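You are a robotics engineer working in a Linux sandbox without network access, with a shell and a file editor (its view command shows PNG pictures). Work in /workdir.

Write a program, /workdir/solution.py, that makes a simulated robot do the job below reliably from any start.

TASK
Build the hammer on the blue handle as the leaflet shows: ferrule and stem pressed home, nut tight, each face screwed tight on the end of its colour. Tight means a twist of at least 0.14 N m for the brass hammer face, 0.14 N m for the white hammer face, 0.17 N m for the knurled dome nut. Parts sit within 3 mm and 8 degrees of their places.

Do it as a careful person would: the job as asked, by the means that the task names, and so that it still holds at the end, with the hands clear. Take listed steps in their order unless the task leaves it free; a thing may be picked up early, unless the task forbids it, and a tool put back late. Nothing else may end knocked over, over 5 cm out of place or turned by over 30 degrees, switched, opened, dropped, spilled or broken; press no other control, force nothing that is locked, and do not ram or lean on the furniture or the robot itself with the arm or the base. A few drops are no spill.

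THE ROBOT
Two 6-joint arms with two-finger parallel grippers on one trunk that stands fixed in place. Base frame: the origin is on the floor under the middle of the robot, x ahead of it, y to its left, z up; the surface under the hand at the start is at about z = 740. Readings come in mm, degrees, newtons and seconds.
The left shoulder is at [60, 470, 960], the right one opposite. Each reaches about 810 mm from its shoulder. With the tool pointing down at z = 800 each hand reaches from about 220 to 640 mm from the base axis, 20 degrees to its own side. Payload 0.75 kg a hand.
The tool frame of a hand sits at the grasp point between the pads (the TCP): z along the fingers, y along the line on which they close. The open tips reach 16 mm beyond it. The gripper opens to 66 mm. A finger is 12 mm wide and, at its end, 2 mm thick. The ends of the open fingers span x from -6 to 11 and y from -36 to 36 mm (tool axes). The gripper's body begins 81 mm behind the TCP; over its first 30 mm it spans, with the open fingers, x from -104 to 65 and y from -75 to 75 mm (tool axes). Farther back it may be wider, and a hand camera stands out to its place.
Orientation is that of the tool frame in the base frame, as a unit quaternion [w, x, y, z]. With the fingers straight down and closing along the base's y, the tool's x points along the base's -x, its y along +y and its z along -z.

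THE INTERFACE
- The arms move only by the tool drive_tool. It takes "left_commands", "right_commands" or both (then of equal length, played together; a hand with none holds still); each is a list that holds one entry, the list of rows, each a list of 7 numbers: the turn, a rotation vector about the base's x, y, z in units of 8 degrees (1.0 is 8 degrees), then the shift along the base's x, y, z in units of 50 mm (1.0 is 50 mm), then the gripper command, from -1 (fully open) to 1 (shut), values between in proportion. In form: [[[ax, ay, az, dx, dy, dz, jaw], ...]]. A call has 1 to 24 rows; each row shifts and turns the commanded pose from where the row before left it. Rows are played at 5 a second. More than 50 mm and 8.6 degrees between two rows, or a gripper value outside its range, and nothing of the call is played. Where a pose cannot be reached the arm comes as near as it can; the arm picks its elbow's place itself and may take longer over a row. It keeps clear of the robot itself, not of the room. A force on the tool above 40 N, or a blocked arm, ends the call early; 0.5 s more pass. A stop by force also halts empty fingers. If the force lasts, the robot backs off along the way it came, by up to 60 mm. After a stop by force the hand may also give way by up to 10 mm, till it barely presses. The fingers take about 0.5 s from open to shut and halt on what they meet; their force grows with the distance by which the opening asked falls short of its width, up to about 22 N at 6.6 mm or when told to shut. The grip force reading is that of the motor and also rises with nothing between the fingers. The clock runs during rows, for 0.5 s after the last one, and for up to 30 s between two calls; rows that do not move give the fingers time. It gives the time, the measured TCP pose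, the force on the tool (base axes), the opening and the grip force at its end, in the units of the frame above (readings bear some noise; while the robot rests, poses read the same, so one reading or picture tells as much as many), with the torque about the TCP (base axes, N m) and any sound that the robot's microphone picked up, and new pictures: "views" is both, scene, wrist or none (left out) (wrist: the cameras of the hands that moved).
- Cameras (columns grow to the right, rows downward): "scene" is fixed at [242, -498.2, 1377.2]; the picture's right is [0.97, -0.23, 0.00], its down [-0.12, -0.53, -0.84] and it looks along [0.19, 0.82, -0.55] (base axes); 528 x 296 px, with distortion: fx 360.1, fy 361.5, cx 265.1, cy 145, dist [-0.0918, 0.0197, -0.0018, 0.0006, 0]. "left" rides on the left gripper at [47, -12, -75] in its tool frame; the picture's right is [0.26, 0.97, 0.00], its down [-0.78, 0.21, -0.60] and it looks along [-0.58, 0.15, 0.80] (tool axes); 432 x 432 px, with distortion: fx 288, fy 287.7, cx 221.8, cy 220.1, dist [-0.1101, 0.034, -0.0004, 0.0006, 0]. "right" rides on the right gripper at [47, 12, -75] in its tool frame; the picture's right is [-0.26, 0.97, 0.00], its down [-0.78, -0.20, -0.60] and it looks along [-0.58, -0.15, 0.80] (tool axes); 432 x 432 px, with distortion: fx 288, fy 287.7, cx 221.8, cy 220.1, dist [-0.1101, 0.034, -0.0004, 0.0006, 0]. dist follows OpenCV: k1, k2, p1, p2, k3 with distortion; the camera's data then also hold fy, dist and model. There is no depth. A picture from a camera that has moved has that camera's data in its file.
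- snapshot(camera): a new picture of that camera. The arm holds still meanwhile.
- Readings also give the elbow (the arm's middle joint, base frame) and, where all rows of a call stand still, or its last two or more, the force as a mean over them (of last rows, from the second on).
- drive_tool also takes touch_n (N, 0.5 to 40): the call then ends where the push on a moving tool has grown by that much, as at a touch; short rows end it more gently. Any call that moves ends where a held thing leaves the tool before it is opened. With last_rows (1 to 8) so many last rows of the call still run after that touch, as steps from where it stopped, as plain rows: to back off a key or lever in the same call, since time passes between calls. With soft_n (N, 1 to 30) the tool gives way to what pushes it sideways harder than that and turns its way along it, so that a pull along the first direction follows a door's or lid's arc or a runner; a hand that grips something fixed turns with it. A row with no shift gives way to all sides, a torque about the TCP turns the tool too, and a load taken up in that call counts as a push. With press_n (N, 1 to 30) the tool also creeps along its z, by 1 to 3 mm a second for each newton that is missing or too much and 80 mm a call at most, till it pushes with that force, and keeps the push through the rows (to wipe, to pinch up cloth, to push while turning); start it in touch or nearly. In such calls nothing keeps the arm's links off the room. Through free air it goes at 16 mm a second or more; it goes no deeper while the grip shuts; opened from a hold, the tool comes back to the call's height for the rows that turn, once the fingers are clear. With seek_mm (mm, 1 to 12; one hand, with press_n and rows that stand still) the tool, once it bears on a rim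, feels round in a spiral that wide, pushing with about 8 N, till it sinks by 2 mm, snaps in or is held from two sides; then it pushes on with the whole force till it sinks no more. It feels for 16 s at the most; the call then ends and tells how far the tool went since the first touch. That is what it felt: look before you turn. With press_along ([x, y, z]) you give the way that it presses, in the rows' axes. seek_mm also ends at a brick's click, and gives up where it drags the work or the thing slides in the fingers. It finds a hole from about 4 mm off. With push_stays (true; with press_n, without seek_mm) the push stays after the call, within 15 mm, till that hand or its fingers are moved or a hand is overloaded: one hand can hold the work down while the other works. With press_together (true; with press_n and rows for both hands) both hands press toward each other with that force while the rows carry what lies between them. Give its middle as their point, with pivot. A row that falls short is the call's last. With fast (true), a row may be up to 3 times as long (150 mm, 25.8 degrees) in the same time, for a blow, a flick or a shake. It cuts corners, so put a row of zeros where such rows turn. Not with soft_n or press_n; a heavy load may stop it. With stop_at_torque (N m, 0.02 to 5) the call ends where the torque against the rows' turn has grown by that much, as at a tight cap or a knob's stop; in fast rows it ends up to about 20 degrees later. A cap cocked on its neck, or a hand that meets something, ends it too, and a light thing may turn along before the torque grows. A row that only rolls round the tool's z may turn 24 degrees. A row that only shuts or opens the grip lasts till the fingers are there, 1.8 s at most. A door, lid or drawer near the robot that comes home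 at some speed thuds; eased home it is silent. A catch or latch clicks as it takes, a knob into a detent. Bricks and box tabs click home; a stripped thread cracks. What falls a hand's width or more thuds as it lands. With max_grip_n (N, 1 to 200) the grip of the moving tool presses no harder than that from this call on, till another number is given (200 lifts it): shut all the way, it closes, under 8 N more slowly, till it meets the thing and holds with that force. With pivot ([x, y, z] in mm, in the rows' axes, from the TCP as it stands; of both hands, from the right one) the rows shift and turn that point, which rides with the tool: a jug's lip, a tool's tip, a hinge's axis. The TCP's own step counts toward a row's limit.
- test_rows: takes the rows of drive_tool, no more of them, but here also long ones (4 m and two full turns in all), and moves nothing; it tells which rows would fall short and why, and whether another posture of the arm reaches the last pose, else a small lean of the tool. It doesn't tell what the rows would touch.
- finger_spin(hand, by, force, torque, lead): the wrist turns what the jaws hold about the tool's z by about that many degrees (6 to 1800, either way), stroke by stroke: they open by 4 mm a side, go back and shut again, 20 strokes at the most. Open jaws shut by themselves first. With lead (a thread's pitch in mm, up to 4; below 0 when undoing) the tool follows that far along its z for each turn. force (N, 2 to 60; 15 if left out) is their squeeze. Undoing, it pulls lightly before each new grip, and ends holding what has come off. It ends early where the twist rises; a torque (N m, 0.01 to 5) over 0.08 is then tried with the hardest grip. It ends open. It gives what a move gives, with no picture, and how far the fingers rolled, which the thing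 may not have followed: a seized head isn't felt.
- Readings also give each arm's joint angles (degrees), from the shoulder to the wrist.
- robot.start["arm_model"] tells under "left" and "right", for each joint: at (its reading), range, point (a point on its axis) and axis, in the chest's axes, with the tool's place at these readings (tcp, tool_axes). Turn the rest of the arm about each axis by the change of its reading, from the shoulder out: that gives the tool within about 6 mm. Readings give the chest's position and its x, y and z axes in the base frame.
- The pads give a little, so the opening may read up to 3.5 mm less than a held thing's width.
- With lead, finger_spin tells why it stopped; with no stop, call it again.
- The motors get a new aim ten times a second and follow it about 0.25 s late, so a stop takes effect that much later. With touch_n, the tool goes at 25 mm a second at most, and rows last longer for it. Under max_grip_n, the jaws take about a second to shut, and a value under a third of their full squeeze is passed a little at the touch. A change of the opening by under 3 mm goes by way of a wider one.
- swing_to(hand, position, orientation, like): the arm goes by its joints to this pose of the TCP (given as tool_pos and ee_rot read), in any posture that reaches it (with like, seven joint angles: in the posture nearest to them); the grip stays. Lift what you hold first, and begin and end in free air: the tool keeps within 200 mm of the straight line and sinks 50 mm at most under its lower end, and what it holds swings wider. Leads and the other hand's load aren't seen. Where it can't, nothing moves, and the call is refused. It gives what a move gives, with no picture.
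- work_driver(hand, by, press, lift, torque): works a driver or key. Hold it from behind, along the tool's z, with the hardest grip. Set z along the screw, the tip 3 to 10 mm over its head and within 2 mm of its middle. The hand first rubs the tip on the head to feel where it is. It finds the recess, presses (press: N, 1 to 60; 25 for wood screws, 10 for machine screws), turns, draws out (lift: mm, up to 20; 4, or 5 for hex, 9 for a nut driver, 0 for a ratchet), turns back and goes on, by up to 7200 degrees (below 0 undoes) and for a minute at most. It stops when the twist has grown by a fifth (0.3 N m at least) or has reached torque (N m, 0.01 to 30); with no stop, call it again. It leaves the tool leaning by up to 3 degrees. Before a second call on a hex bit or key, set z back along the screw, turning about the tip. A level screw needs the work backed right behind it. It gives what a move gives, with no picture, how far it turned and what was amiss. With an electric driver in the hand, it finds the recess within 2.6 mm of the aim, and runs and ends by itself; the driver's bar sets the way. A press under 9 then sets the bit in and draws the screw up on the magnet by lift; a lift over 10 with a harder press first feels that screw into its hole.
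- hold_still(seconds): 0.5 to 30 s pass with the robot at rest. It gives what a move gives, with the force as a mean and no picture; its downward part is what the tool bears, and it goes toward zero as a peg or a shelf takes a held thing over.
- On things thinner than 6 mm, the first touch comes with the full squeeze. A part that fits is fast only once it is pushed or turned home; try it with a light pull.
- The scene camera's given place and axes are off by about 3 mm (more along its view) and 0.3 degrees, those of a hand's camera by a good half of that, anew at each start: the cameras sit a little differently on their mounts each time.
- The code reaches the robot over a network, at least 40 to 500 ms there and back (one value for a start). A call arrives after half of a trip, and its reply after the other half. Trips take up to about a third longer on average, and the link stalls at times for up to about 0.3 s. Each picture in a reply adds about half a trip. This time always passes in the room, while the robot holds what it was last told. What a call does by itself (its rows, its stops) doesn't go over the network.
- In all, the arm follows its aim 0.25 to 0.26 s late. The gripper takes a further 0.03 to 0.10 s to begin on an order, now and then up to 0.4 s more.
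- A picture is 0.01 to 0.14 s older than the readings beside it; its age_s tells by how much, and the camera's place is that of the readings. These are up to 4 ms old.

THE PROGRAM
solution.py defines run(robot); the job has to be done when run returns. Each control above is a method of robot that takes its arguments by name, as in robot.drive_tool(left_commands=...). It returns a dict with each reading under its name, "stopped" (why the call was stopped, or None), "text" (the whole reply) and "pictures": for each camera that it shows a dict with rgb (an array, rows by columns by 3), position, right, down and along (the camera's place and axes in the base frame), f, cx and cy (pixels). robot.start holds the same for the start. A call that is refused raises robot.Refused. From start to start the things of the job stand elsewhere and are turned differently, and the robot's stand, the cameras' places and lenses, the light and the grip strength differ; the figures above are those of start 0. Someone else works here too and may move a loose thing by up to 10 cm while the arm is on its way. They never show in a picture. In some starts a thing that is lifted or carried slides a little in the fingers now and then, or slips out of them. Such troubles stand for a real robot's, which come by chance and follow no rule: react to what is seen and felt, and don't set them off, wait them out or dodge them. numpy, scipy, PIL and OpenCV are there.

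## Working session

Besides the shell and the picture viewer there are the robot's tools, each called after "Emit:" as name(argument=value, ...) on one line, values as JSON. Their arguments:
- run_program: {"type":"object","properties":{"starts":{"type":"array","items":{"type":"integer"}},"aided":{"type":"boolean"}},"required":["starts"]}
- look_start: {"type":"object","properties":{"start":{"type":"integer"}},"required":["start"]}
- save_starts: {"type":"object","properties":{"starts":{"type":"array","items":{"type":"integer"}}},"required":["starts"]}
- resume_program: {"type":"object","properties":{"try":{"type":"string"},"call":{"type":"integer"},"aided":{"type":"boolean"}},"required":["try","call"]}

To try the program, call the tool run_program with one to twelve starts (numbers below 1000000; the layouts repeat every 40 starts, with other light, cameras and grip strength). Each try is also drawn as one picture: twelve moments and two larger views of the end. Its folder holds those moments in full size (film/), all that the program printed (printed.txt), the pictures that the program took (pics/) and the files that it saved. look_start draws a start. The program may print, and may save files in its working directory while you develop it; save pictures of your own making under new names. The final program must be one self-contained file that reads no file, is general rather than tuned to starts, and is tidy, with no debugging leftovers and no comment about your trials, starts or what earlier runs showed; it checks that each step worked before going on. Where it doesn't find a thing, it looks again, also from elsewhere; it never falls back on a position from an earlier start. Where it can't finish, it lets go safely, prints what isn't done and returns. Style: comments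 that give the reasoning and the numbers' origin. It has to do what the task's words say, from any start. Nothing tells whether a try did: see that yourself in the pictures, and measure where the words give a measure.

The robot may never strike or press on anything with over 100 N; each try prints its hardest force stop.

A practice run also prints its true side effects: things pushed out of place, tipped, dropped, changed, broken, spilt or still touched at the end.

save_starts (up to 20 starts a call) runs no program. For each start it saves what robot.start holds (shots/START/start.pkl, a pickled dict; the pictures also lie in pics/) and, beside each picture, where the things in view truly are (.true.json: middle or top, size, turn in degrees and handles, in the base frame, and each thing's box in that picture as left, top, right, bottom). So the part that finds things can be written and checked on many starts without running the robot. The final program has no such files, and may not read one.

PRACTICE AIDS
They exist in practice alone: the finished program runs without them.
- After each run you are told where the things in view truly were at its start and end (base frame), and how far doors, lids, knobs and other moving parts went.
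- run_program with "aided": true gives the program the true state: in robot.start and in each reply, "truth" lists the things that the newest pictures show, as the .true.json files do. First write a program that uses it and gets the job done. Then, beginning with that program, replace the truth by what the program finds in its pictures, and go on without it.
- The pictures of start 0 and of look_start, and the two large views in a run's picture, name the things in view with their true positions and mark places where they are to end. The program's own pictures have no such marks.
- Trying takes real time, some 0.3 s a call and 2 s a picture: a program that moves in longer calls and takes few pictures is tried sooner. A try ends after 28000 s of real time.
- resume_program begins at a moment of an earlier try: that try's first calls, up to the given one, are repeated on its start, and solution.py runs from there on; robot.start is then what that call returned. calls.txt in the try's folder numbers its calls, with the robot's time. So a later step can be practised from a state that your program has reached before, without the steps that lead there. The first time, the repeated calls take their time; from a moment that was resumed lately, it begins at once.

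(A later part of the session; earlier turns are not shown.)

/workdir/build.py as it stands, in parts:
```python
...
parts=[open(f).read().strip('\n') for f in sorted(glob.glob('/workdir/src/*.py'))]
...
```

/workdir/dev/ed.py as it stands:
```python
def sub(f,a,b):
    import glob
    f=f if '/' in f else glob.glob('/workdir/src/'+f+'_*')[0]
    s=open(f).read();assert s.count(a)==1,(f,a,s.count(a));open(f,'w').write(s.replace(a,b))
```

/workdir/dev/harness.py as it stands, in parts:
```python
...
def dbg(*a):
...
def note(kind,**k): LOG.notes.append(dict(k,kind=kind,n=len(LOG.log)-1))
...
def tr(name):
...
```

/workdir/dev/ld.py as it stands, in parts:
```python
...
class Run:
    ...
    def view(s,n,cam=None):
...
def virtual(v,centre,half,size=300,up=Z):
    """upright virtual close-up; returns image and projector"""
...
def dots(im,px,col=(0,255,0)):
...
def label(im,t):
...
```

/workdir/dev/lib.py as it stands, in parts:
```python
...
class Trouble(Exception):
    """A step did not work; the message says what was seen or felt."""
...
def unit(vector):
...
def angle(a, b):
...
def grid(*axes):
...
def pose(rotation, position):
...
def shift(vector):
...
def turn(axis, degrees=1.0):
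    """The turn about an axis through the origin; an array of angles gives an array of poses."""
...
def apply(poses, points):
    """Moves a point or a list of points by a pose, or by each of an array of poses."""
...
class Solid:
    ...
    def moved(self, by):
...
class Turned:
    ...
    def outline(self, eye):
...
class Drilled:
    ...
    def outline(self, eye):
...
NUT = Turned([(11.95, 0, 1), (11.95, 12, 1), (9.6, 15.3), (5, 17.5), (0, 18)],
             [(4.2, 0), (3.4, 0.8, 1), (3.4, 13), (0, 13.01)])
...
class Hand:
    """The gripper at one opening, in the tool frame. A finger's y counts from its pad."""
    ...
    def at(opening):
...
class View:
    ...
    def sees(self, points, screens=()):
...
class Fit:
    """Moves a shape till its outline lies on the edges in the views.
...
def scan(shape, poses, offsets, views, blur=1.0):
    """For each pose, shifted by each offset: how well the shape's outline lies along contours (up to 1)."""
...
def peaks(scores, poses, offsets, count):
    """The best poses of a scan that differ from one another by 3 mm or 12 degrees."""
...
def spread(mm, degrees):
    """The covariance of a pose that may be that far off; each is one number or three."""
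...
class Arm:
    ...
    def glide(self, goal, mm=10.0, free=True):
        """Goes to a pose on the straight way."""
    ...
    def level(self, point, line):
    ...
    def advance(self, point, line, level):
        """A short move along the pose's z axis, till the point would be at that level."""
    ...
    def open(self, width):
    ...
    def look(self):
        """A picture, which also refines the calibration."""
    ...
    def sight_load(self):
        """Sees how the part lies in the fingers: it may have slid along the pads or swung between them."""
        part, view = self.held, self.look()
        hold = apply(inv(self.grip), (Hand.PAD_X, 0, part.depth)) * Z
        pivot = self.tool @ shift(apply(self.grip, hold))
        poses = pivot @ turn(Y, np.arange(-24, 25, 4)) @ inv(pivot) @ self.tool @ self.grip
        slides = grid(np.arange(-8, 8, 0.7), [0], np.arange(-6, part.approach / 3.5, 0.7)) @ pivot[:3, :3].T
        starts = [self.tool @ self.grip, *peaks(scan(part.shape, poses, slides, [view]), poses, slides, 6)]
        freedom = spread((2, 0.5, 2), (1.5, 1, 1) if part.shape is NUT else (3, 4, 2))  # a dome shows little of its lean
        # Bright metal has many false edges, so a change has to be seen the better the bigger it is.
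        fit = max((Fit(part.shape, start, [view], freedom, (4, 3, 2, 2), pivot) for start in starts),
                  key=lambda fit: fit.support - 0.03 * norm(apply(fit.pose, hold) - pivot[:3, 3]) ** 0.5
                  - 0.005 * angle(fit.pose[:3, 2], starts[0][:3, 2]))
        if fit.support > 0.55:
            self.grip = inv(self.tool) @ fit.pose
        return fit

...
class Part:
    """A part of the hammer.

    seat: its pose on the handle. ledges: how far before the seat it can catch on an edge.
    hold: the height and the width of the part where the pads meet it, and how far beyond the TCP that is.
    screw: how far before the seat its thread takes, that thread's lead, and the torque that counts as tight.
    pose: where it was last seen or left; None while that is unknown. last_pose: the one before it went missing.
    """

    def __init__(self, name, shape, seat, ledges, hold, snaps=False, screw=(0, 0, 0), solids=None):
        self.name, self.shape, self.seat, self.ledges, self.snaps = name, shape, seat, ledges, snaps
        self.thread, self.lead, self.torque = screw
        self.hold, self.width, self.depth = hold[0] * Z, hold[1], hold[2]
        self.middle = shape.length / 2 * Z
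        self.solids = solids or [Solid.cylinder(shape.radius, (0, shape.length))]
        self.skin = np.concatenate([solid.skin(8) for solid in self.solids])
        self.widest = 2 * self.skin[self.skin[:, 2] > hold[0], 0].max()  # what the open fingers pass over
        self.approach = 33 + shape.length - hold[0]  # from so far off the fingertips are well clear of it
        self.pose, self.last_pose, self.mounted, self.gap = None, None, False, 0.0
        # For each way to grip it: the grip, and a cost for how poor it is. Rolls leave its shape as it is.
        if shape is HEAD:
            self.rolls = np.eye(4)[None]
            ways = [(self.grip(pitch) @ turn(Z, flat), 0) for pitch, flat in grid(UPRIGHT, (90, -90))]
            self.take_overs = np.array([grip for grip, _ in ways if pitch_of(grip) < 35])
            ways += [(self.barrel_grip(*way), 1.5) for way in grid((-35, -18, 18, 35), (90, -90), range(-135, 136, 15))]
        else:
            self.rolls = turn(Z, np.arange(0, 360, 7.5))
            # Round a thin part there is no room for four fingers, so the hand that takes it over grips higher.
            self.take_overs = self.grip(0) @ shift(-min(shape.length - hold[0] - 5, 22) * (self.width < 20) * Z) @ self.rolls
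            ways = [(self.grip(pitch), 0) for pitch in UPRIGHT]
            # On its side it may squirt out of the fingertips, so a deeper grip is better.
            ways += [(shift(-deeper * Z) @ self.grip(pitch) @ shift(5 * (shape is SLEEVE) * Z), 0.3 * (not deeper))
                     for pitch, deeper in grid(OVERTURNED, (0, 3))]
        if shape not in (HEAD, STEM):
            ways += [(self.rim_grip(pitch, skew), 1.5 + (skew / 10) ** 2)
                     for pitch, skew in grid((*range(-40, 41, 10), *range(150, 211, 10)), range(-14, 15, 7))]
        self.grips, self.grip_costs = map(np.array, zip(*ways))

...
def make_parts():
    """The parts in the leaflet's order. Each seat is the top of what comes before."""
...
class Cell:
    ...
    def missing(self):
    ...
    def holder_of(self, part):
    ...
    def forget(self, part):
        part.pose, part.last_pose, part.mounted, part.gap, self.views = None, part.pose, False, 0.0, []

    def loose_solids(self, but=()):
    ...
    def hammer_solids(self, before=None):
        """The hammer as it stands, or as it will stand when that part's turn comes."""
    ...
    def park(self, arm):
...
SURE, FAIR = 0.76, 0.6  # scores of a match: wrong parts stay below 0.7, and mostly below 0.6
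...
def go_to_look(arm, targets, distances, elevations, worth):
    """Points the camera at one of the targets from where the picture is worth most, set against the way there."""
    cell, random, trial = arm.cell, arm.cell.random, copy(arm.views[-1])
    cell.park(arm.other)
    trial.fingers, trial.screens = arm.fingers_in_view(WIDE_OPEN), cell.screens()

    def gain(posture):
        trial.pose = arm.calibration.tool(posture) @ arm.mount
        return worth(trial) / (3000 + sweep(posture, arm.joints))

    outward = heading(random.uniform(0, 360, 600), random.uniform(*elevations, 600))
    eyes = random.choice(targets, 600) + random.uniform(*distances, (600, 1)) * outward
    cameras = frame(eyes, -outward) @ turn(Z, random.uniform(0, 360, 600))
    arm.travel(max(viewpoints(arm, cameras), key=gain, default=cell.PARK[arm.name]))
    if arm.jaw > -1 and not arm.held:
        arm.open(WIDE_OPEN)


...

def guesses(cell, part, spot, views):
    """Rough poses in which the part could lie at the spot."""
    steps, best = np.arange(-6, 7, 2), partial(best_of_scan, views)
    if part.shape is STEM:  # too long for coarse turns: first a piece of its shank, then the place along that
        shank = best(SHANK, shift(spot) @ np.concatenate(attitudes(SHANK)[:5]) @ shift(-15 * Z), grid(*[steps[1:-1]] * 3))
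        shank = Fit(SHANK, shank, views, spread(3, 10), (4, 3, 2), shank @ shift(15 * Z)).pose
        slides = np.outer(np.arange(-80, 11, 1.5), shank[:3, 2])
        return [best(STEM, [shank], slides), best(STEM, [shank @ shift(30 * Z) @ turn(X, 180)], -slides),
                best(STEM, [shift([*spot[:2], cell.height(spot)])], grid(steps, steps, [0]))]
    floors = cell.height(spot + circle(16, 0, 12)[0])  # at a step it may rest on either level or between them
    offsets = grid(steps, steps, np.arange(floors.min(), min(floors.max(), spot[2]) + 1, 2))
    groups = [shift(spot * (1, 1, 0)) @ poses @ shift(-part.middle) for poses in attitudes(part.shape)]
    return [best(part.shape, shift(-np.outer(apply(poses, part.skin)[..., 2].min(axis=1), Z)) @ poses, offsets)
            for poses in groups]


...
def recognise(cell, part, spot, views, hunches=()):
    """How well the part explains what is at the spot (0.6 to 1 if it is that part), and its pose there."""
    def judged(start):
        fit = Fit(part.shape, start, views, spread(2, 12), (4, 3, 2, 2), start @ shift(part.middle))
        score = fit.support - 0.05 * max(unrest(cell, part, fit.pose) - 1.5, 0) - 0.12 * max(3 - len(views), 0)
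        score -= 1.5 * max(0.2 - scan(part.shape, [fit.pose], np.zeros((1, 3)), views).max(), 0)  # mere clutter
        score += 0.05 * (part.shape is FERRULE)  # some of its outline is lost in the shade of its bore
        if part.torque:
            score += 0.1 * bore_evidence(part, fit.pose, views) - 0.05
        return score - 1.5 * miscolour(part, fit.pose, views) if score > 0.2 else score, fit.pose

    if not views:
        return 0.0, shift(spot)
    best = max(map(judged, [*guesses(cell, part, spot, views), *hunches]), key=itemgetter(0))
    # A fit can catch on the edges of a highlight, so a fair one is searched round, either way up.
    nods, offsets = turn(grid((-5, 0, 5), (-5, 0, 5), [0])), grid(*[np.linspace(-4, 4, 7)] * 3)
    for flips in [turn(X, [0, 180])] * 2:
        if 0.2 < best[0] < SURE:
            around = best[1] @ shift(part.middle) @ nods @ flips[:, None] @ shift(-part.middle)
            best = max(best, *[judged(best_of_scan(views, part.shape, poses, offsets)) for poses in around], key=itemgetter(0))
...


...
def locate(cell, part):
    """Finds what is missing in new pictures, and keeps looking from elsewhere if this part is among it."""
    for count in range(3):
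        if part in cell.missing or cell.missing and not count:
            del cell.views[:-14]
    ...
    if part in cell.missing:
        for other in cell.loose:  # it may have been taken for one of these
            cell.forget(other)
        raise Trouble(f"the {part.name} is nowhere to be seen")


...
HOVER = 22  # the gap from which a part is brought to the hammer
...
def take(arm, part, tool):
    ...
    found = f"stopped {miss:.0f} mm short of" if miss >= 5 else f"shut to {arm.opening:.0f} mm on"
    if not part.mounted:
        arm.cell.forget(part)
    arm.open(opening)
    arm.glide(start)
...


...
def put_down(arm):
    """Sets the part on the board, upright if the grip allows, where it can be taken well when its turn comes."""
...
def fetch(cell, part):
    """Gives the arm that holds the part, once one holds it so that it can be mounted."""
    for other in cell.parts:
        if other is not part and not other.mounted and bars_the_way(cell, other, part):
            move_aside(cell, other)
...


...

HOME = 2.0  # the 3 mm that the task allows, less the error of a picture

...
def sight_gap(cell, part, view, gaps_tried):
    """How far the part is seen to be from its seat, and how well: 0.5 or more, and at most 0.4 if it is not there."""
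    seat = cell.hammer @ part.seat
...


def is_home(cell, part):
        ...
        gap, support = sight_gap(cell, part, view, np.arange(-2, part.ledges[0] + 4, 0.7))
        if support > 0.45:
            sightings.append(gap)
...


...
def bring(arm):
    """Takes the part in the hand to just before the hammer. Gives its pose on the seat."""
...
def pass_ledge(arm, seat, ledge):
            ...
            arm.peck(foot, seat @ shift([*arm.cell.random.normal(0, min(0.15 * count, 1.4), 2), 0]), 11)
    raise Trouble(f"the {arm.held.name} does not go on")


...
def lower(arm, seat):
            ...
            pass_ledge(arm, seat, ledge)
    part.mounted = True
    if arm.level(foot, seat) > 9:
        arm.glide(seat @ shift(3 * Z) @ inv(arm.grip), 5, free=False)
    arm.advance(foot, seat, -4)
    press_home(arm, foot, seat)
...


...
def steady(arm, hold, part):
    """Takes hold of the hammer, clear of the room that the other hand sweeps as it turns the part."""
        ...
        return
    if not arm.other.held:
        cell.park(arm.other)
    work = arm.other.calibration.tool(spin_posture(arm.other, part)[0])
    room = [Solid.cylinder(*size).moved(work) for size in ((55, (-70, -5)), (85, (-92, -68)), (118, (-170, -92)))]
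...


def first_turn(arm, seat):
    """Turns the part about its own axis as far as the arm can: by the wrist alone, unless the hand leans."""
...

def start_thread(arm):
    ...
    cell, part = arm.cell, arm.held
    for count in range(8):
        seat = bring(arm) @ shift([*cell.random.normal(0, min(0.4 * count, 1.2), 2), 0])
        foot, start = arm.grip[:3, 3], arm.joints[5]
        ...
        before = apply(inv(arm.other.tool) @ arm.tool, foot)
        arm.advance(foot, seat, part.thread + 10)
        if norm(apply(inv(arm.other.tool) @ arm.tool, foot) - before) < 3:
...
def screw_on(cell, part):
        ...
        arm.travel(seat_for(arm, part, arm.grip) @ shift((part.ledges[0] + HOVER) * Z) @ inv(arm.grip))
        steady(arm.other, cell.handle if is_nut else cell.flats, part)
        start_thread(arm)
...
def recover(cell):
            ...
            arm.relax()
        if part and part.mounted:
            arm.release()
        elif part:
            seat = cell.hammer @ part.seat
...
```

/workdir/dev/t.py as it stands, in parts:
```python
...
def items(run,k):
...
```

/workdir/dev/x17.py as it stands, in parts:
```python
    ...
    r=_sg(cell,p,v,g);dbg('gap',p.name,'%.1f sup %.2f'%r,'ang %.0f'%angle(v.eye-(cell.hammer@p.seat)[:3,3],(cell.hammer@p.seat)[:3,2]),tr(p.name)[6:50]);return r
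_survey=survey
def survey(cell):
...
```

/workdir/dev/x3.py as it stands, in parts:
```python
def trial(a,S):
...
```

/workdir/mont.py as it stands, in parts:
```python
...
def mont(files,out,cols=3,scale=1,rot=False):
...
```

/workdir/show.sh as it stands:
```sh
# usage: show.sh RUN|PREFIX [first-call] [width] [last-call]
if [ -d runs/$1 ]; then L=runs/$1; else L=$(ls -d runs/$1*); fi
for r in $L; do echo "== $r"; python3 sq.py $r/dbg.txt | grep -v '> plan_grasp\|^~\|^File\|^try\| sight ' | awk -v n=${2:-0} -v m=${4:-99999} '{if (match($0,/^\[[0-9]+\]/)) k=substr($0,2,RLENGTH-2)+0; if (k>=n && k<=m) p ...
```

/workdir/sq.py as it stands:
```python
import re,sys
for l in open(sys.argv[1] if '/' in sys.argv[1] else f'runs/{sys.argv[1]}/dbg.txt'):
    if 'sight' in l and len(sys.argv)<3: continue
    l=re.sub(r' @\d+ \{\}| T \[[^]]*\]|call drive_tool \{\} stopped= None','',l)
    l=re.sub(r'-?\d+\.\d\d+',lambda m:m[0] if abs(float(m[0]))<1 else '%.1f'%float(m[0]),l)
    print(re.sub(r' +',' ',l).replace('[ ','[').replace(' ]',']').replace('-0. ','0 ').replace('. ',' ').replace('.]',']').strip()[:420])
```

View /workdir/v/a.png

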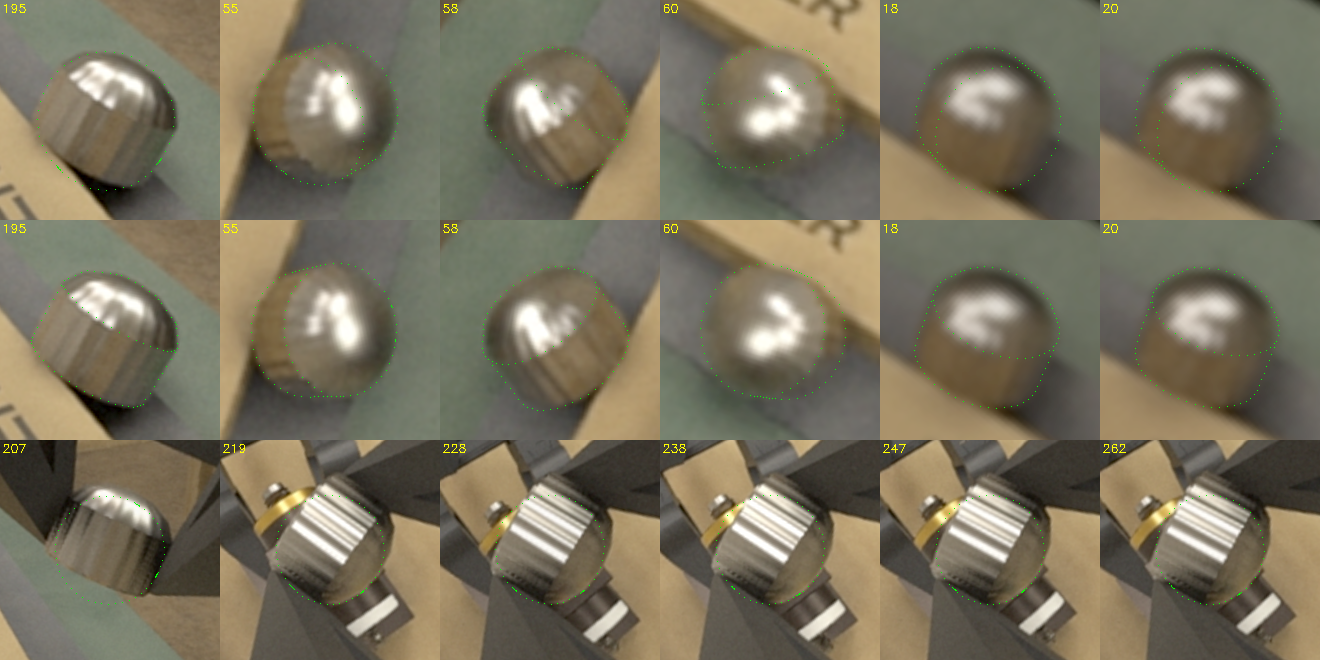

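```bash
cd /workdir && grep -n "TROUBLE\|DONE" runs/051_start27/dbg.txt | cut -c1-200 | sed 's/^[0-9]*:[-0-9 ]*//' | cut -c1-190; n=$(grep -o "\[[0-9]*\] DONE brass" runs/051_start27/dbg.txt | tr -dc 0-9); bash show.sh 051_start27 $n 200 | grep -v "match\|plan_grasp\|seen\|checkpoint" | head -64
```

```text
[41] DONE
[76] DONE ferrule
[104] DONE stem
[132] DONE sleeve
[161] TROUBLE stopped in row 8 (left hand): the held thing left the tool; the commanded pose is now the measured one @ slide_on fetch pick glide follow play
[208] DONE head
[280] TROUBLE the nut is no longer in the left hand @ screw_on fetch pick glide follow play
[752] DONE nut
[928] DONE brass face
[1128] TROUBLE the white face is no longer in the left hand @ screw_on tighten regrip regrip open play
[1158] TROUBLE the white face is no longer in the left hand @ screw_on tighten regrip regrip open play
[1188] TROUBLE the white face is no longer in the left hand @ screw_on tighten regrip regrip open play
[1219] TROUBLE the white face is no longer in the left hand @ screw_on tighten regrip regrip open play
[1260] TROUBLE the white face is no longer in the left hand @ screw_on tighten regrip regrip open play
[1293] TROUBLE the white face is no longer in the left hand @ screw_on tighten regrip regrip open play
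[1326] TROUBLE the white face is no longer in the left hand @ screw_on tighten regrip regrip open play
[1339] TROUBLE the white face is not seen on the hammer @ screw_on is_home
[1544] DONE white face
== runs/051_start27
[928] hammer r 612 0.69 [-0.1 -0.1 -0.91] [-0.51 -0.07 203.7] TRUTH head [-1 0 204] tilt
[928] gap brass face 0.4 sup 0.62 ang 81 brass face [-1 -33 204] tilt 90 yaw -1.0
[928] DONE brass face
[928] > locate white face t 1785
[931] > take right white face t 1792
[940] inhand right at [4.9 -0.16 5.5] pitch 89.9 w 26.4 79 0.82 centre [-124.8 -262.2 49.4] tilt 85.7 TRUTH white face [-125 -263 49] tilt 90 yaw 167.0
[940] > hand_over right t 1807
[942] inhand right at [6.0 0.06 4.7] pitch 94.5 w 26.4 94 0.83 centre [-61.7 -129.3 92.9] tilt 41.5 TRUTH white face [-60 -129 91] tilt 41 yaw -134.0
[945] > take left white face t 1820
[953] inhand left at [0.64 -0.1 9.9] pitch 1.3 w 27.0 59 0.88 centre [-59.1 -128.9 93.6] tilt 37.8 TRUTH white face [-57 -130 91] tilt 41 yaw -133.0
[955] > steady right head white face t 1851
[958] hammer r 564 0.68 [0.14 -0.22 -0.94] [-1.2 -0.9 204.5] TRUTH head [-1 0 204] tilt
[958] > take right head t 1858
[963] > start_thread left t 1870
[963] > bring left t 1870
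[965] inhand left at [1.1 -0.14 9.8] pitch 4.6 w 27.0 60 0.89 centre [0.58 60.2 210.6] tilt 92.3 TRUTH white face [0 58 210] tilt 90 yaw -4.0
[966] hammer l 391 0.71 [-0.07 0.05 0.49] [0.06 0.36 204.4] TRUTH head [0 0 204] tilt
[976] > first_turn left t 1894
[979] > bring left t 1902
[983] inhand left at [2.7 -0.21 9.2] pitch 5.1 w 26.7 60 0.93 centre [0.4 61.4 201.0] tilt 90.8 TRUTH white face [0 58 200] tilt 88 yaw 6.0
[984] hammer l 367 0.7 [-0.14 0.41 0.99] [1.3 0.14 204.5] TRUTH head [1 0 204] tilt
[994] > first_turn left t 1937
[997] > bring left t 1945
[1001] inhand left at [2.6 -0.33 8.7] pitch 6.8 w 26.7 60 0.95 centre [0.94 61.7 202.6] tilt 90.8 TRUTH white face [0 59 202] tilt 87 yaw 10.0
[1002] hammer l 362 0.7 [-0.03 0.57 1.2] [1.8 -0.14 204.7] TRUTH head [1 0 204] tilt
[1010] > first_turn left t 1977
[1013] > bring left t 1985
[1017] inhand left at [2.7 -0.34 8.8] pitch 7.4 w 26.7 59 0.98 centre [0.59 61.2 203.5] tilt 90.4 TRUTH white face [0 58 203] tilt 86 yaw 13.0
[1018] hammer l 358 0.73 [-0.03 0.56 1.3] [2.0 0.08 204.4] TRUTH head [2 0 204] tilt
[1030] > first_turn left t 2023
[1033] > bring left t 2031
[1037] inhand left at [2.9 -0.23 8.9] pitch 7.1 w 26.7 60 0.95 centre [0.01 61.5 202.1] tilt 88.7 TRUTH white face [0 59 201] tilt 86 yaw 12.0
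[1038] hammer l 355 0.72 [-0.01 0.53 1.3] [1.7 0.14 204.5] TRUTH head [2 0 204] tilt
[1050] > first_turn left t 2069
[1053] > bring left t 2076
[1057] inhand left at [2.9 -0.2 9.0] pitch 6.8 w 26.7 60 0.94 centre [-0.17 62.2 205.2] tilt 89.6 TRUTH white face [0 60 205] tilt 87 yaw 9.0
[1058] hammer l 358 0.72 [0.15 0.47 1.5] [1.8 -0.18 204.5] TRUTH head [2 0 204] tilt
[1070] > first_turn left t 2114
[1073] > bring left t 2122
[1077] inhand left at [3.0 -0.17 10.3] pitch 7.4 w 26.7 60 0.96 centre [0.04 59.6 204.7] tilt 89.8 TRUTH white face [0 57 204] tilt 88 yaw 7.0
[1078] hammer l 351 0.72 [0.18 0.4 1.4] [2.0 -0.64 204.8] TRUTH head [2 0 204] tilt
[1089] > first_turn left t 2158
[1092] > bring left t 2166
[1096] inhand left at [3.1 -0.19 10.2] pitch 7.3 w 26.7 61 0.96 centre [1.6 60.2 206] tilt 89.8 TRUTH white face [1 58 205] tilt 88 yaw 8.0
[1097] hammer l 337 0.71 [0.15 0.38 -0.2] [2.3 -0.62 204.9] TRUTH head [2 -1 204] tilt
[1109] > first_turn left t 2204
[1112] > steady right head white face t 2212
[1112] > tighten left white face t 2212
[1113] heard: thud
[1122] hammer l 456 0.64 [0 0.61 0.7] [2.5 -0.46 205.0] TRUTH head [2 -1 204] tilt
[1128] TROUBLE the white face is no longer in the left hand @ screw_on tighten regrip regrip open play
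[1136] hammer l 619 0.67 [-0.13 -0.18 0.23] [-0.19 0.69 204.4] TRUTH head [0 1 204] tilt
[1136] gap white face -0.1 sup 0.31 ang 81 white face [-6 43 50] tilt 93 yaw -166.0
[1138] hammer l 627 0.64 [-0.03 -0.1 -0.03] [0.71 0.64 203.4] TRUTH head [0 1 204] tilt
[1138] gap white face 0.0 sup 0.56 ang 88 white face [-6 43 50] tilt 93 yaw -166.0
[1138] > steady right head white face t 2264
[1142] hammer r 579 0.71 [-0.14 -0.06 0.06] [-0.05 0.48 204.7] TRUTH head [0 1 204] tilt
[1142] > take right head t 2276
[1146] > tighten left white face t 2286
[1150] hammer l 421 0.66 [-0.55 0.15 1.4] [0.53 1.7 204.3] TRUTH head [0 2 204] tilt
[1155] hammer l 418 0.66 [-0.8 0.07 0.7] [0.51 2.0 204.2] TRUTH head [0 2 204] tilt
[1158] TROUBLE the white face is no longer in the left hand @ screw_on tighten regrip regrip open play
[1167] hammer l 620 0.6 [-0.07 -0.09 0.05] [0.13 0.89 203.8] TRUTH head [0 1 204] tilt
```

```bash
cd /workdir && cat > dev/att.py <<'EOF'
import re,glob,sys
for f in sorted(sum([glob.glob(f'runs/{a}*/dbg.txt') for a in sys.argv[1:]],[])):
    out=[];on=False
    for l in open(f):
        if '> start_thread' in l: on=True;out.append('|')
        if '> steady' in l or 'TROUBLE' in l: on=False
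        if on and 'inhand' in l:
            m=re.search(r'pitch ([\d.]+).*centre \[(.*?)\].*TRUTH (\w+).*?\[(.*?)\] tilt (\d+) yaw ([-\d.]+)',l)
            e=[float(a)-float(b) for a,b in zip(m[2].split(),m[4].split())]
            out.append(f"{m[3][0]} p{float(m[1]):.0f} e{sum(x*x for x in e)**.5:.0f} "+(f"t{m[5]}" if m[3]=='nut' else f"t{int(m[5])-90} y{(float(m[6])+90)%180-90:.0f}")+',')
    print(f[5:-8].replace('start',''),' '.join(out)[:330])
EOF
python3 dev/att.py 047 048 049 051 | grep '|'; python3 dev/tr.py 051_start27 left 965 996 2>&1 | cut -c1-150 | tail -34
```

```text
047_1 | n p21 e1 t1, | b p6 e2 t-5 y7, | w p1 e1 t-1 y-1,
047_10 | n p10 e1 t3, | b p1 e1 t1 y0, | w p4 e1 t-3 y-3,
048_0 | n p3 e1 t2,
048_15 | n p24 e2 t1, | b p1 e2 t1 y0, | w p4 e1 t-1 y0,
048_2 | n p10 e1 t0,
049_16 | n p24 e1 t1, | b p0 e1 t1 y-1, | w p2 e3 t-1 y1,
049_24 | n p1 e1 t1,
049_25 | n p24 e1 t1, | b p0 e2 t1 y0, | w p2 e1 t0 y-1,
049_28 | n p15 e2 t6, | b p0 e2 t1 y-1, b p2 e2 t0 y0, | w p4 e1 t-2 y-1,
049_29 | n p21 e1 t2, | b p1 e2 t1 y-1, b p0 e2 t0 y-1, | w p4 e1 t2 y1,
051_18 | n p10 e1 t0, | b p2 e2 t2 y-1, | w p2 e1 t1 y0,
051_19 | n p10 e1 t3, | b p0 e2 t1 y-1, | w p4 e2 t1 y-46, w p5 e2 t3 y-55,
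051_21 | n p0 e1 t1, | b p0 e2 t1 y7, | w p6 e1 t2 y0, w p6 e2 t4 y-7, | w p6 e2 t-1 y-3,
051_22 | n p15 e1 t3, | b p1 e2 t1 y88, | w p3 e1 t1 y3,
051_24 | n p1 e1 t0, | b p0 e2 t0 y-1, | w p5 e1 t0 y-1,
051_27 | n p20 e2 t1, n p20 e2 t1, | b p0 e1 t0 y0, | w p5 e2 t0 y-4, w p5 e4 t-2 y6, w p7 e3 t-3 y10, w p7 e3 t-4 y13, w p7 e3 t-4 y12, w p7 e2 t-3 y9, w p7 e3 t-2 y7, w p7 e2 t-2 y8, | w p5 e1 t1 y-1,
051_3 | n p13 e1 t3, | b p0 e1 t0 y9, | w p8 e2 t0 y0,
051_36 | n p31 e11 t90, n p31 e10 t90, n p30 e10 t90, n p30 e11 t89, n p30 e12 t89, n p29 e11 t89, n p29 e9 t88, n p29 e11 t88, | n p29 e13 t88, n p29 e15 t88, n p29 e14 t88, n p28 e15 t88, n p31 e15 t88, n p30 e16 t91, n p30 e16 t90, n p30 e16 t89, | n p30 e15 t88, n p29 e14 t88, n p30 e12 t88, n p30 e12 t89, n p30 e14 t86, n p29 e12 
051_7 | n p22 e1 t2, | b p2 e1 t3 y3, | w p2 e1 t0 y1,
967 drive [  2.   38.3 204.6] tilt 90.7 [8.1, -2.6, -5.5] 27.0 
968 drive [  0.6  36.9 202.7] tilt 90.5 [6.2, -1.8, -0.3] 27.0 
969 drive [  0.5  37.1 202.4] tilt 90.6 [5.9, -3.1, -0.8] 27.0 
970 drive [  0.4  37.1 202.3] tilt 90.6 [3.2, -1.1, -1.0] 27.0 
971 drive [  0.7  37.1 204.9] tilt 91.4 [-0.2, -0.2, 0.9] 27.0 
972 drive [  6.   34.8 202.4] tilt 91.4 [-9.5, 8.2, 4.4] 27.0 
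973 drive [  2.8  33.4 203.7] tilt 91.8 [-10.7, 8.1, 2.6] 27.0 
974 drive [  1.2  33.1 204.7] tilt 91.7 [-9.0, 7.9, 2.2] 27.0 
975 drive [  1.   33.4 204.3] tilt 91.9 [-9.8, 8.5, 3.9] 27.0 
976 drive [  0.8  33.3 204.7] tilt 92.0 [-2.6, 5.0, 1.1] 27.0 
977 drive [ -1.   32.9 203.4] tilt 94.2 [-0.3, 5.7, 1.0] 27.0 
978 drive [ -2.1  38.5 202.8] tilt 94.5 [8.4, -4.2, -4.3] 27.0 
979 drive [ -2.   68.3 201.6] tilt 94.7 [9.1, -3.7, -5.9] 27.0 
980 drive [-48.9  67.4 281.1] tilt 85.3 [3.9, -1.4, -0.6] 26.7 
981 drive [-20.1  75.2 239.4] tilt 84.2 [-8.2, 1.9, 1.4] 26.7 
982 drive [  0.4  52.7 201.1] tilt 90.8 [-9.1, 3.6, 2.1] 26.7 
985 drive [  1.4  38.1 205.1] tilt 90.3 [-2.0, 2.9, -4.2] 26.7 
986 drive [  1.   36.6 205.7] tilt 90.3 [-4.0, 3.0, 0.4] 26.7 
987 drive [  2.   36.5 205.2] tilt 90.1 [-4.9, 1.6, -0.5] 26.7 
988 drive [  2.   36.4 205.3] tilt 90.1 [-1.1, 1.5, -0.7] 26.7 
989 drive [  0.8  36.2 204.2] tilt 89.8 [3.2, -1.1, -2.8] 26.7 
990 drive [  5.7  34.1 203. ] tilt 89.7 [-9.1, 9.2, 3.0] 26.7 
991 drive [  2.9  33.2 204.5] tilt 89.9 [-9.2, 8.7, 4.2] 26.7 
992 drive [  1.1  33.4 204.9] tilt 89.8 [-9.4, 8.8, 3.2] 26.7 
993 drive [  0.7  33.1 204. ] tilt 89.8 [-7.3, 8.1, 2.8] 26.7 
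994 drive [  1.   32.8 203.9] tilt 89.8 [5.3, 3.6, -2.8] 26.7 
995 drive [ -0.7  32.8 202.2] tilt 91.8 [-1.0, 5.3, -0.1] 26.7 
996 drive [ -1.3  36.9 203.4] tilt 91.8 [8.8, -4.5, -6.1] 26.7 
```

```bash
cd /workdir && grep -h " gap " runs/04[7-9]*/dbg.txt runs/051*/dbg.txt | grep sup | python3 -c "
import sys,re,collections
import numpy as np
D=collections.defaultdict(list)
for l in sys.stdin:
    m=re.search(r'gap (\w+).*? ([-\d.]+) sup ([-\d.]+).*\[(.*?)\]',l)
    D[m[1],float(m[4].split()[2])>130].append((float(m[3]),float(m[2])))
for k,v in sorted(D.items()): v=np.array(v);print(k,len(v),np.percentile(v[:,0],[0,10,50,90,100]).round(2),'gap',np.percentile(v[:,1],[0,10,50,90,100]).round(1))
"; cat > dev/w11.py <<'EOF'
import sys,re; sys.path.insert(0,'/workdir/dev')
from ck import *
ims=[];P={p.name.split()[0]:p for p in make_parts()}
for name in ('051_start27','051_start21','051_start3','051_start7','051_start19','051_start22'):
    r=Run(name);H={n['of']:n['pose'] for n in r.notes if n['kind']=='hammer'}
    for l in open(f'runs/{name}/dbg.txt'):
        m=re.search(r'\[(\d+)\] gap (white).*? ([-\d.]+) sup ([-\d.]+)',l)
        if m and float(m[4])>.42:
            v=r.view(int(m[1]));p=P[m[2]];at=H[v.n]@p.seat@shift(float(m[3])*Z)
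            im,pr=virtual(v,apply(at,p.middle),35,220);ims.append(label(dots(im,pr(apply(at,p.shape.outline(apply(inv(at),v.eye))[0])),(0,0,255)),name[9:]+' '+m[1]+' '+m[4]))
mont(ims,'v/a.png',6,1,0)
EOF
rm -f v/*; python3 dev/w11.py
```

```text
('brass', True) 15 [0.51 0.55 0.61 0.67 0.72] gap [0.3 0.4 0.7 1.  1.1]
('ferrule', True) 46 [0.31 0.55 0.67 0.77 0.83] gap [-1.9 -0.2  0.6  1.2  1.9]
('head', True) 20 [0.69 0.7  0.75 0.8  0.85] gap [0.  0.1 0.1 0.9 1.4]
('nut', True) 269 [0.46 0.6  0.74 0.84 0.9 ] gap [-0.8  0.   2.3  6.6  8. ]
('sleeve', True) 24 [0.64 0.73 0.82 0.88 0.92] gap [0.6 0.8 1.4 1.8 2.1]
('stem', False) 5 [0.33 0.36 0.43 0.49 0.51] gap [-3.1 -1.8  0.1  0.6  0.9]
('stem', True) 26 [0.58 0.64 0.7  0.76 0.77] gap [-2.   0.2  0.8  1.2  1.5]
('white', False) 15 [0.3  0.31 0.42 0.55 0.56] gap [-0.9 -0.2  0.1  3.2 11.4]
('white', True) 15 [0.67 0.74 0.82 0.86 0.93] gap [-0.4  0.3  0.6  1.   1.2]
```

View /workdir/v/a.png

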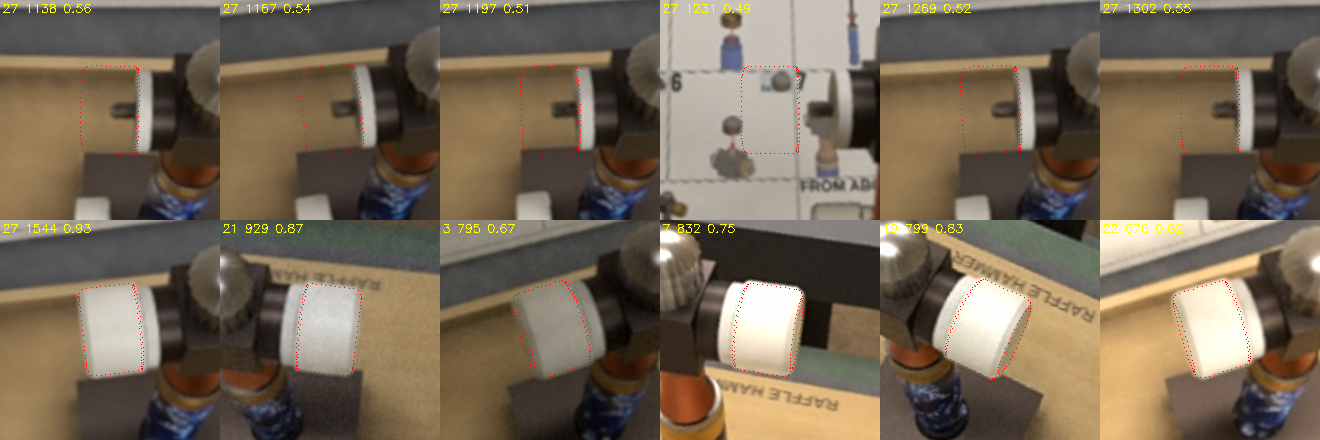

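```bash
cd /workdir && cat > /tmp/e4.py <<'EOF'
import sys; sys.path.insert(0,'/workdir/dev')
from ed import sub
sub('h','''    cell.park(arm.other)
    trial.fingers, trial.screens''','''    if not arm.other.held:
        cell.park(arm.other)
    trial.fingers, trial.screens''')
sub('h','''def guesses(cell, part, spot, views):
    """Rough poses in which the part could lie at the spot."""''','''def guesses(cell, part, spot, views, thorough=False):
    """Rough poses in which the part could lie at the spot: the best for each tilt, or for every attitude."""''')
sub('h','''            for poses in groups]
''','''            for poses in (np.concatenate(groups)[:, None] if thorough else groups)]
''')
sub('h','''    # A fit can catch on the edges of a highlight, so a fair one is searched round, either way up.
''','''    # A fit can catch on the edges of a highlight, so a fair one has all other attitudes as its rivals,
    # and is then searched round, either way up.
    if 0.45 < best[0] < SURE + 0.06:
        best = max(best, *map(judged, guesses(cell, part, apply(best[1], part.middle), views, True)), key=itemgetter(0))
''')
sub('e','''        freedom = spread((2, 0.5, 2), (1.5, 1, 1) if part.shape is NUT else (3, 4, 2))  # a dome shows little of its lean
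''','''        freedom = spread((2, 0.5, 2), 0.7 if part.torque else (3, 4, 2))  # a closed end shows little of its lean
''')
sub('f','''        self.pose, self.last_pose, self.mounted, self.gap = None, None, False, 0.0
''','''        self.pose, self.last_pose, self.mounted, self.gap, self.mishaps = None, None, False, 0.0, 0
''')
sub('f','''the one before it went missing.
''','''the one before it went missing.
    mishaps: how often since then it has not been where it was thought to be.
''')
sub('g','''        part.pose, part.last_pose, part.mounted, part.gap, self.views = None, part.pose, False, 0.0, []
''','''        part.pose, part.last_pose, part.mounted, part.gap, part.mishaps = None, part.pose, False, 0.0, 0
        self.views = []
''')
sub('i','''    if not part.mounted:
        arm.cell.forget(part)
''','''    part.mishaps += 1
    if not part.mounted:
        arm.cell.forget(part)
''')
sub('i','''    for other in cell.parts:
        if other is not part and not other.mounted and bars''','''    if part.mishaps > 1 and cell.holder_of(part):  # it may lie in the fingers quite otherwise than it seems
        put_down(cell.holder_of(part))
        cell.forget(part)
    for other in cell.parts:
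        if other is not part and not other.mounted and bars''')
sub('j','HOME = 2.0 ','HOME = 2.4 ')
sub('j','''and how well: 0.5 or more, and at most 0.4 if it is not there."""''','''and how well: 0.5 to 0.9, and 0.3 to 0.55 if it is not there."""''')
sub('j','if support > 0.45:','if support > 0.45 + 0.06 * min(part.mishaps, 2):')
sub('j','''    raise Trouble(f"the {arm.held.name} does not go on")''','''    arm.held.mishaps += 1
    raise Trouble(f"the {arm.held.name} does not go on")''')
sub('j','''    part.mounted = True
    if arm.level''','''    part.mounted, part.mishaps = True, 0
    if arm.level''')
sub('l','''        if part and part.mounted:
''','''        if part and part.mounted:
            part.mishaps += arm.has_lost_hold
''')
sub('k','''def first_turn(arm, seat):''','''def inspect_load(arm):
    """Has the other hand look at the part from the side. Seen from its end, a lean looks like a shift."""
    part, start = arm.held, arm.tool @ arm.grip
    hand = [solid.moved(arm.tool) for solid in Hand.at(round(arm.opening)).solids]
    pivot = arm.tool @ shift(apply(arm.grip, part.hold))
    go_to_look(arm.other, [pivot[:3, 3]], (150, 190), (0, 75), lambda view: view.sees(apply(start, part.skin), hand).mean()
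               * (1 - unit(apply(inv(start), view.eye))[2] ** 2) ** 2 / norm(view.eye - pivot[:3, 3]))
    view = copy(arm.other.look())
    view.screens = hand + arm.cell.hammer_solids()
    poses, offsets = pivot @ turn(Y, np.arange(-24, 25, 4)) @ inv(pivot) @ start, grid(*[np.arange(-4, 4.1, 0.8)] * 3)
    fit = max((Fit(part.shape, start, [view], spread(2, (2, 8, 2)), (4, 3, 2, 2), pivot, first=first)
               for first in [start, *peaks(scan(part.shape, poses, offsets, [view]), poses, offsets, 6)]),
              key=lambda fit: fit.support - 0.004 * norm(fit.move[3:]))
    if fit.support > 0.55 and fit.count > 25:
        arm.grip = inv(arm.tool) @ fit.pose
    return fit


def first_turn(arm, seat):''')
sub('k','''    for count in range(8):
        seat = bring(arm) @ shift([*cell.random.normal(0, min(0.4 * count, 1.2), 2), 0])''','''    for count in range(3):
        seat = bring(arm) @ shift([*cell.random.normal(0, 0.4 * count, 2), 0])''')
sub('k','arm.advance(foot, seat, part.thread + 10)','arm.advance(foot, seat, arm.level(foot, seat) + 9)')
sub('k','''            part.mounted = True
            return
        arm.glide(seat @ shift((part.ledges[0] + HOVER) * Z) @ inv(seat) @ arm.tool)
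''','''            part.mounted, part.mishaps = True, 0
            return
        arm.glide(seat @ shift(15 * Z) @ inv(seat) @ arm.tool)
    part.mishaps += 1
''')
sub('k','''        steady(arm.other, cell.handle if is_nut''','''        inspect_load(arm)
        steady(arm.other, cell.handle if is_nut''')
sub('h','''        for other in cell.loose:  # it may have been taken for one of these
            cell.forget(other)
''','''        for other in cell.loose:  # it may have been taken for one of these
            cell.forget(other)
        part.mounted = all(other.mounted for other in cell.parts[:cell.parts.index(part)])  # or be on the hammer after all
''')
sub('/workdir/dev/x17.py','''_survey=survey''','''_il=inspect_load
def inspect_load(a):
    p=a.held;f=_il(a);ax=f.pose[:3,2];dbg('inspect',p.name,f.count,'%.2f'%f.support,f.move,'centre',apply(f.pose,p.middle),'tilt %.1f yaw %.1f'%(angle(ax,Z),(np.degrees(np.arctan2(ax[1],ax[0])))%180-90),tr(p.name));note('inspect',name=p.name,pose=f.pose,of=a.other.views[-1].n,tool=a.tool,opening=a.opening)
_survey=survey''')
EOF
python3 /tmp/e4.py && python3 build.py lib && OMP_NUM_THREADS=1 timeout 575 python3 dev/t6.py 046_start28 046_start36 049_start36 051_start36 049_start28 046_start10 046_start25 046_start24; bash show.sh 051_start18 300 220 | grep -v "match\|plan_grasp\|seen\|checkpoint\|hammer\| gap nut" | sed -n '/square_up/,/DONE nut/p' | cut -c1-230 | head -50
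```

```text
046 28  119s
046 36 fer 0.65 E1.5 T1/0 ste 0.70 E1.0 T0/0 nut 0.64 E2.8 T35/34 224s
049 36 fer 0.75 E0.3 T0/0 ste 0.66 E1.2 T0/0 nut 0.69 E1.2 T38/34 239s
051 36 fer 0.70 E0.9 T1/0 ste 0.69 E1.0 T0/0 nut 0.64 E2.6 T52/34 212s
049 28 nut 0.76 E1.3 T36/35 153s
[461] > square_up left nut t 1079
[463] > steady right head nut t 1083
[469] > take right head t 1093
[477] > tighten left nut t 1106
[495] regrip nut gap 1.2 true 1.0 tips [-0.01 -0.27 6.1] lean 1.5 w 22.8 27.6 J6 -35
[513] regrip nut gap 1.0 true 1.0 tips [-0.6 0.79 4.5] lean 0.4 w 22.8 27.6 J6 -35
[528] regrip nut gap 0.8 true 1.0 tips [-0.48 0.06 2.5] lean 0.3 w 22.5 27.6 J6 -35
[542] regrip nut gap 0.6 true 1.0 tips [-0.7 0.44 5.7] lean 0.6 w 22.5 27.6 J6 -35
[557] regrip nut gap 0.4 true 1.0 tips [0.4 -1.2 5.4] lean 0.6 w 22.8 27.6 J6 -35
[575] regrip nut gap 0.2 true 0.0 tips [-0.57 0.4 6.3] lean 1.1 w 22.5 27.6 J6 -35
[593] regrip nut gap 0.0 true 0.0 tips [0.68 -0.54 5.1] lean 1.5 w 22.8 27.6 J6 -35
[616] TROUBLE the nut is 0.2 mm from its seat and does not feel tight @ screw_on
[618] > steady right handle nut t 1262
[622] > take right handle t 1275
[627] > run_down left nut t 1284
[636] regrip nut gap 0.4 true 0.0 tips [0.81 -0.11 4.4] lean 1.5 w 22.5 27.0 J6 -35
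[652] regrip nut gap 0.0 true 0.0 tips [-0.26 0.72 4.5] lean 1.4 w 22.8 27.0 J6 -35
[652] > square_up left nut t 1315
[669] call drive_tool {} stopped= stopped in row 3 (left hand): the held thing left the tool; the commanded pose is now the measured one stopped in row 3 (left hand): the held thing left the tool; the commanded pose is n
[670] TROUBLE stopped in row 3 (left hand): the held thing left the tool; the commanded pose is now the measured one @ screw_on square_up regrip regrip open play
[677] > steady right handle nut t 1352
[682] > take right handle t 1365
[690] > run_down left nut t 1377
[704] regrip nut gap 0.1 true 0.0 tips [-1.1 2.2 2.9] lean 0.7 w 22.8 27.0 J6 -35
[714] regrip nut gap 0.0 true 0.0 tips [0.51 0.31 2.3] lean 4.1 w 23.1 27.0 J6 -35
[714] > square_up left nut t 1407
[716] > steady right head nut t 1411
[722] > take right head t 1422
[727] > tighten left nut t 1431
[741] regrip nut gap 0.2 true 0.0 tips [-0.51 0.52 2.6] lean 1.0 w 22.8 27.9 J6 -35
[758] regrip nut gap 0.2 true 0.0 tips [-1.3 0.32 4.3] lean 0.4 w 22.8 27.6 J6 -35
[774] DONE nut
```

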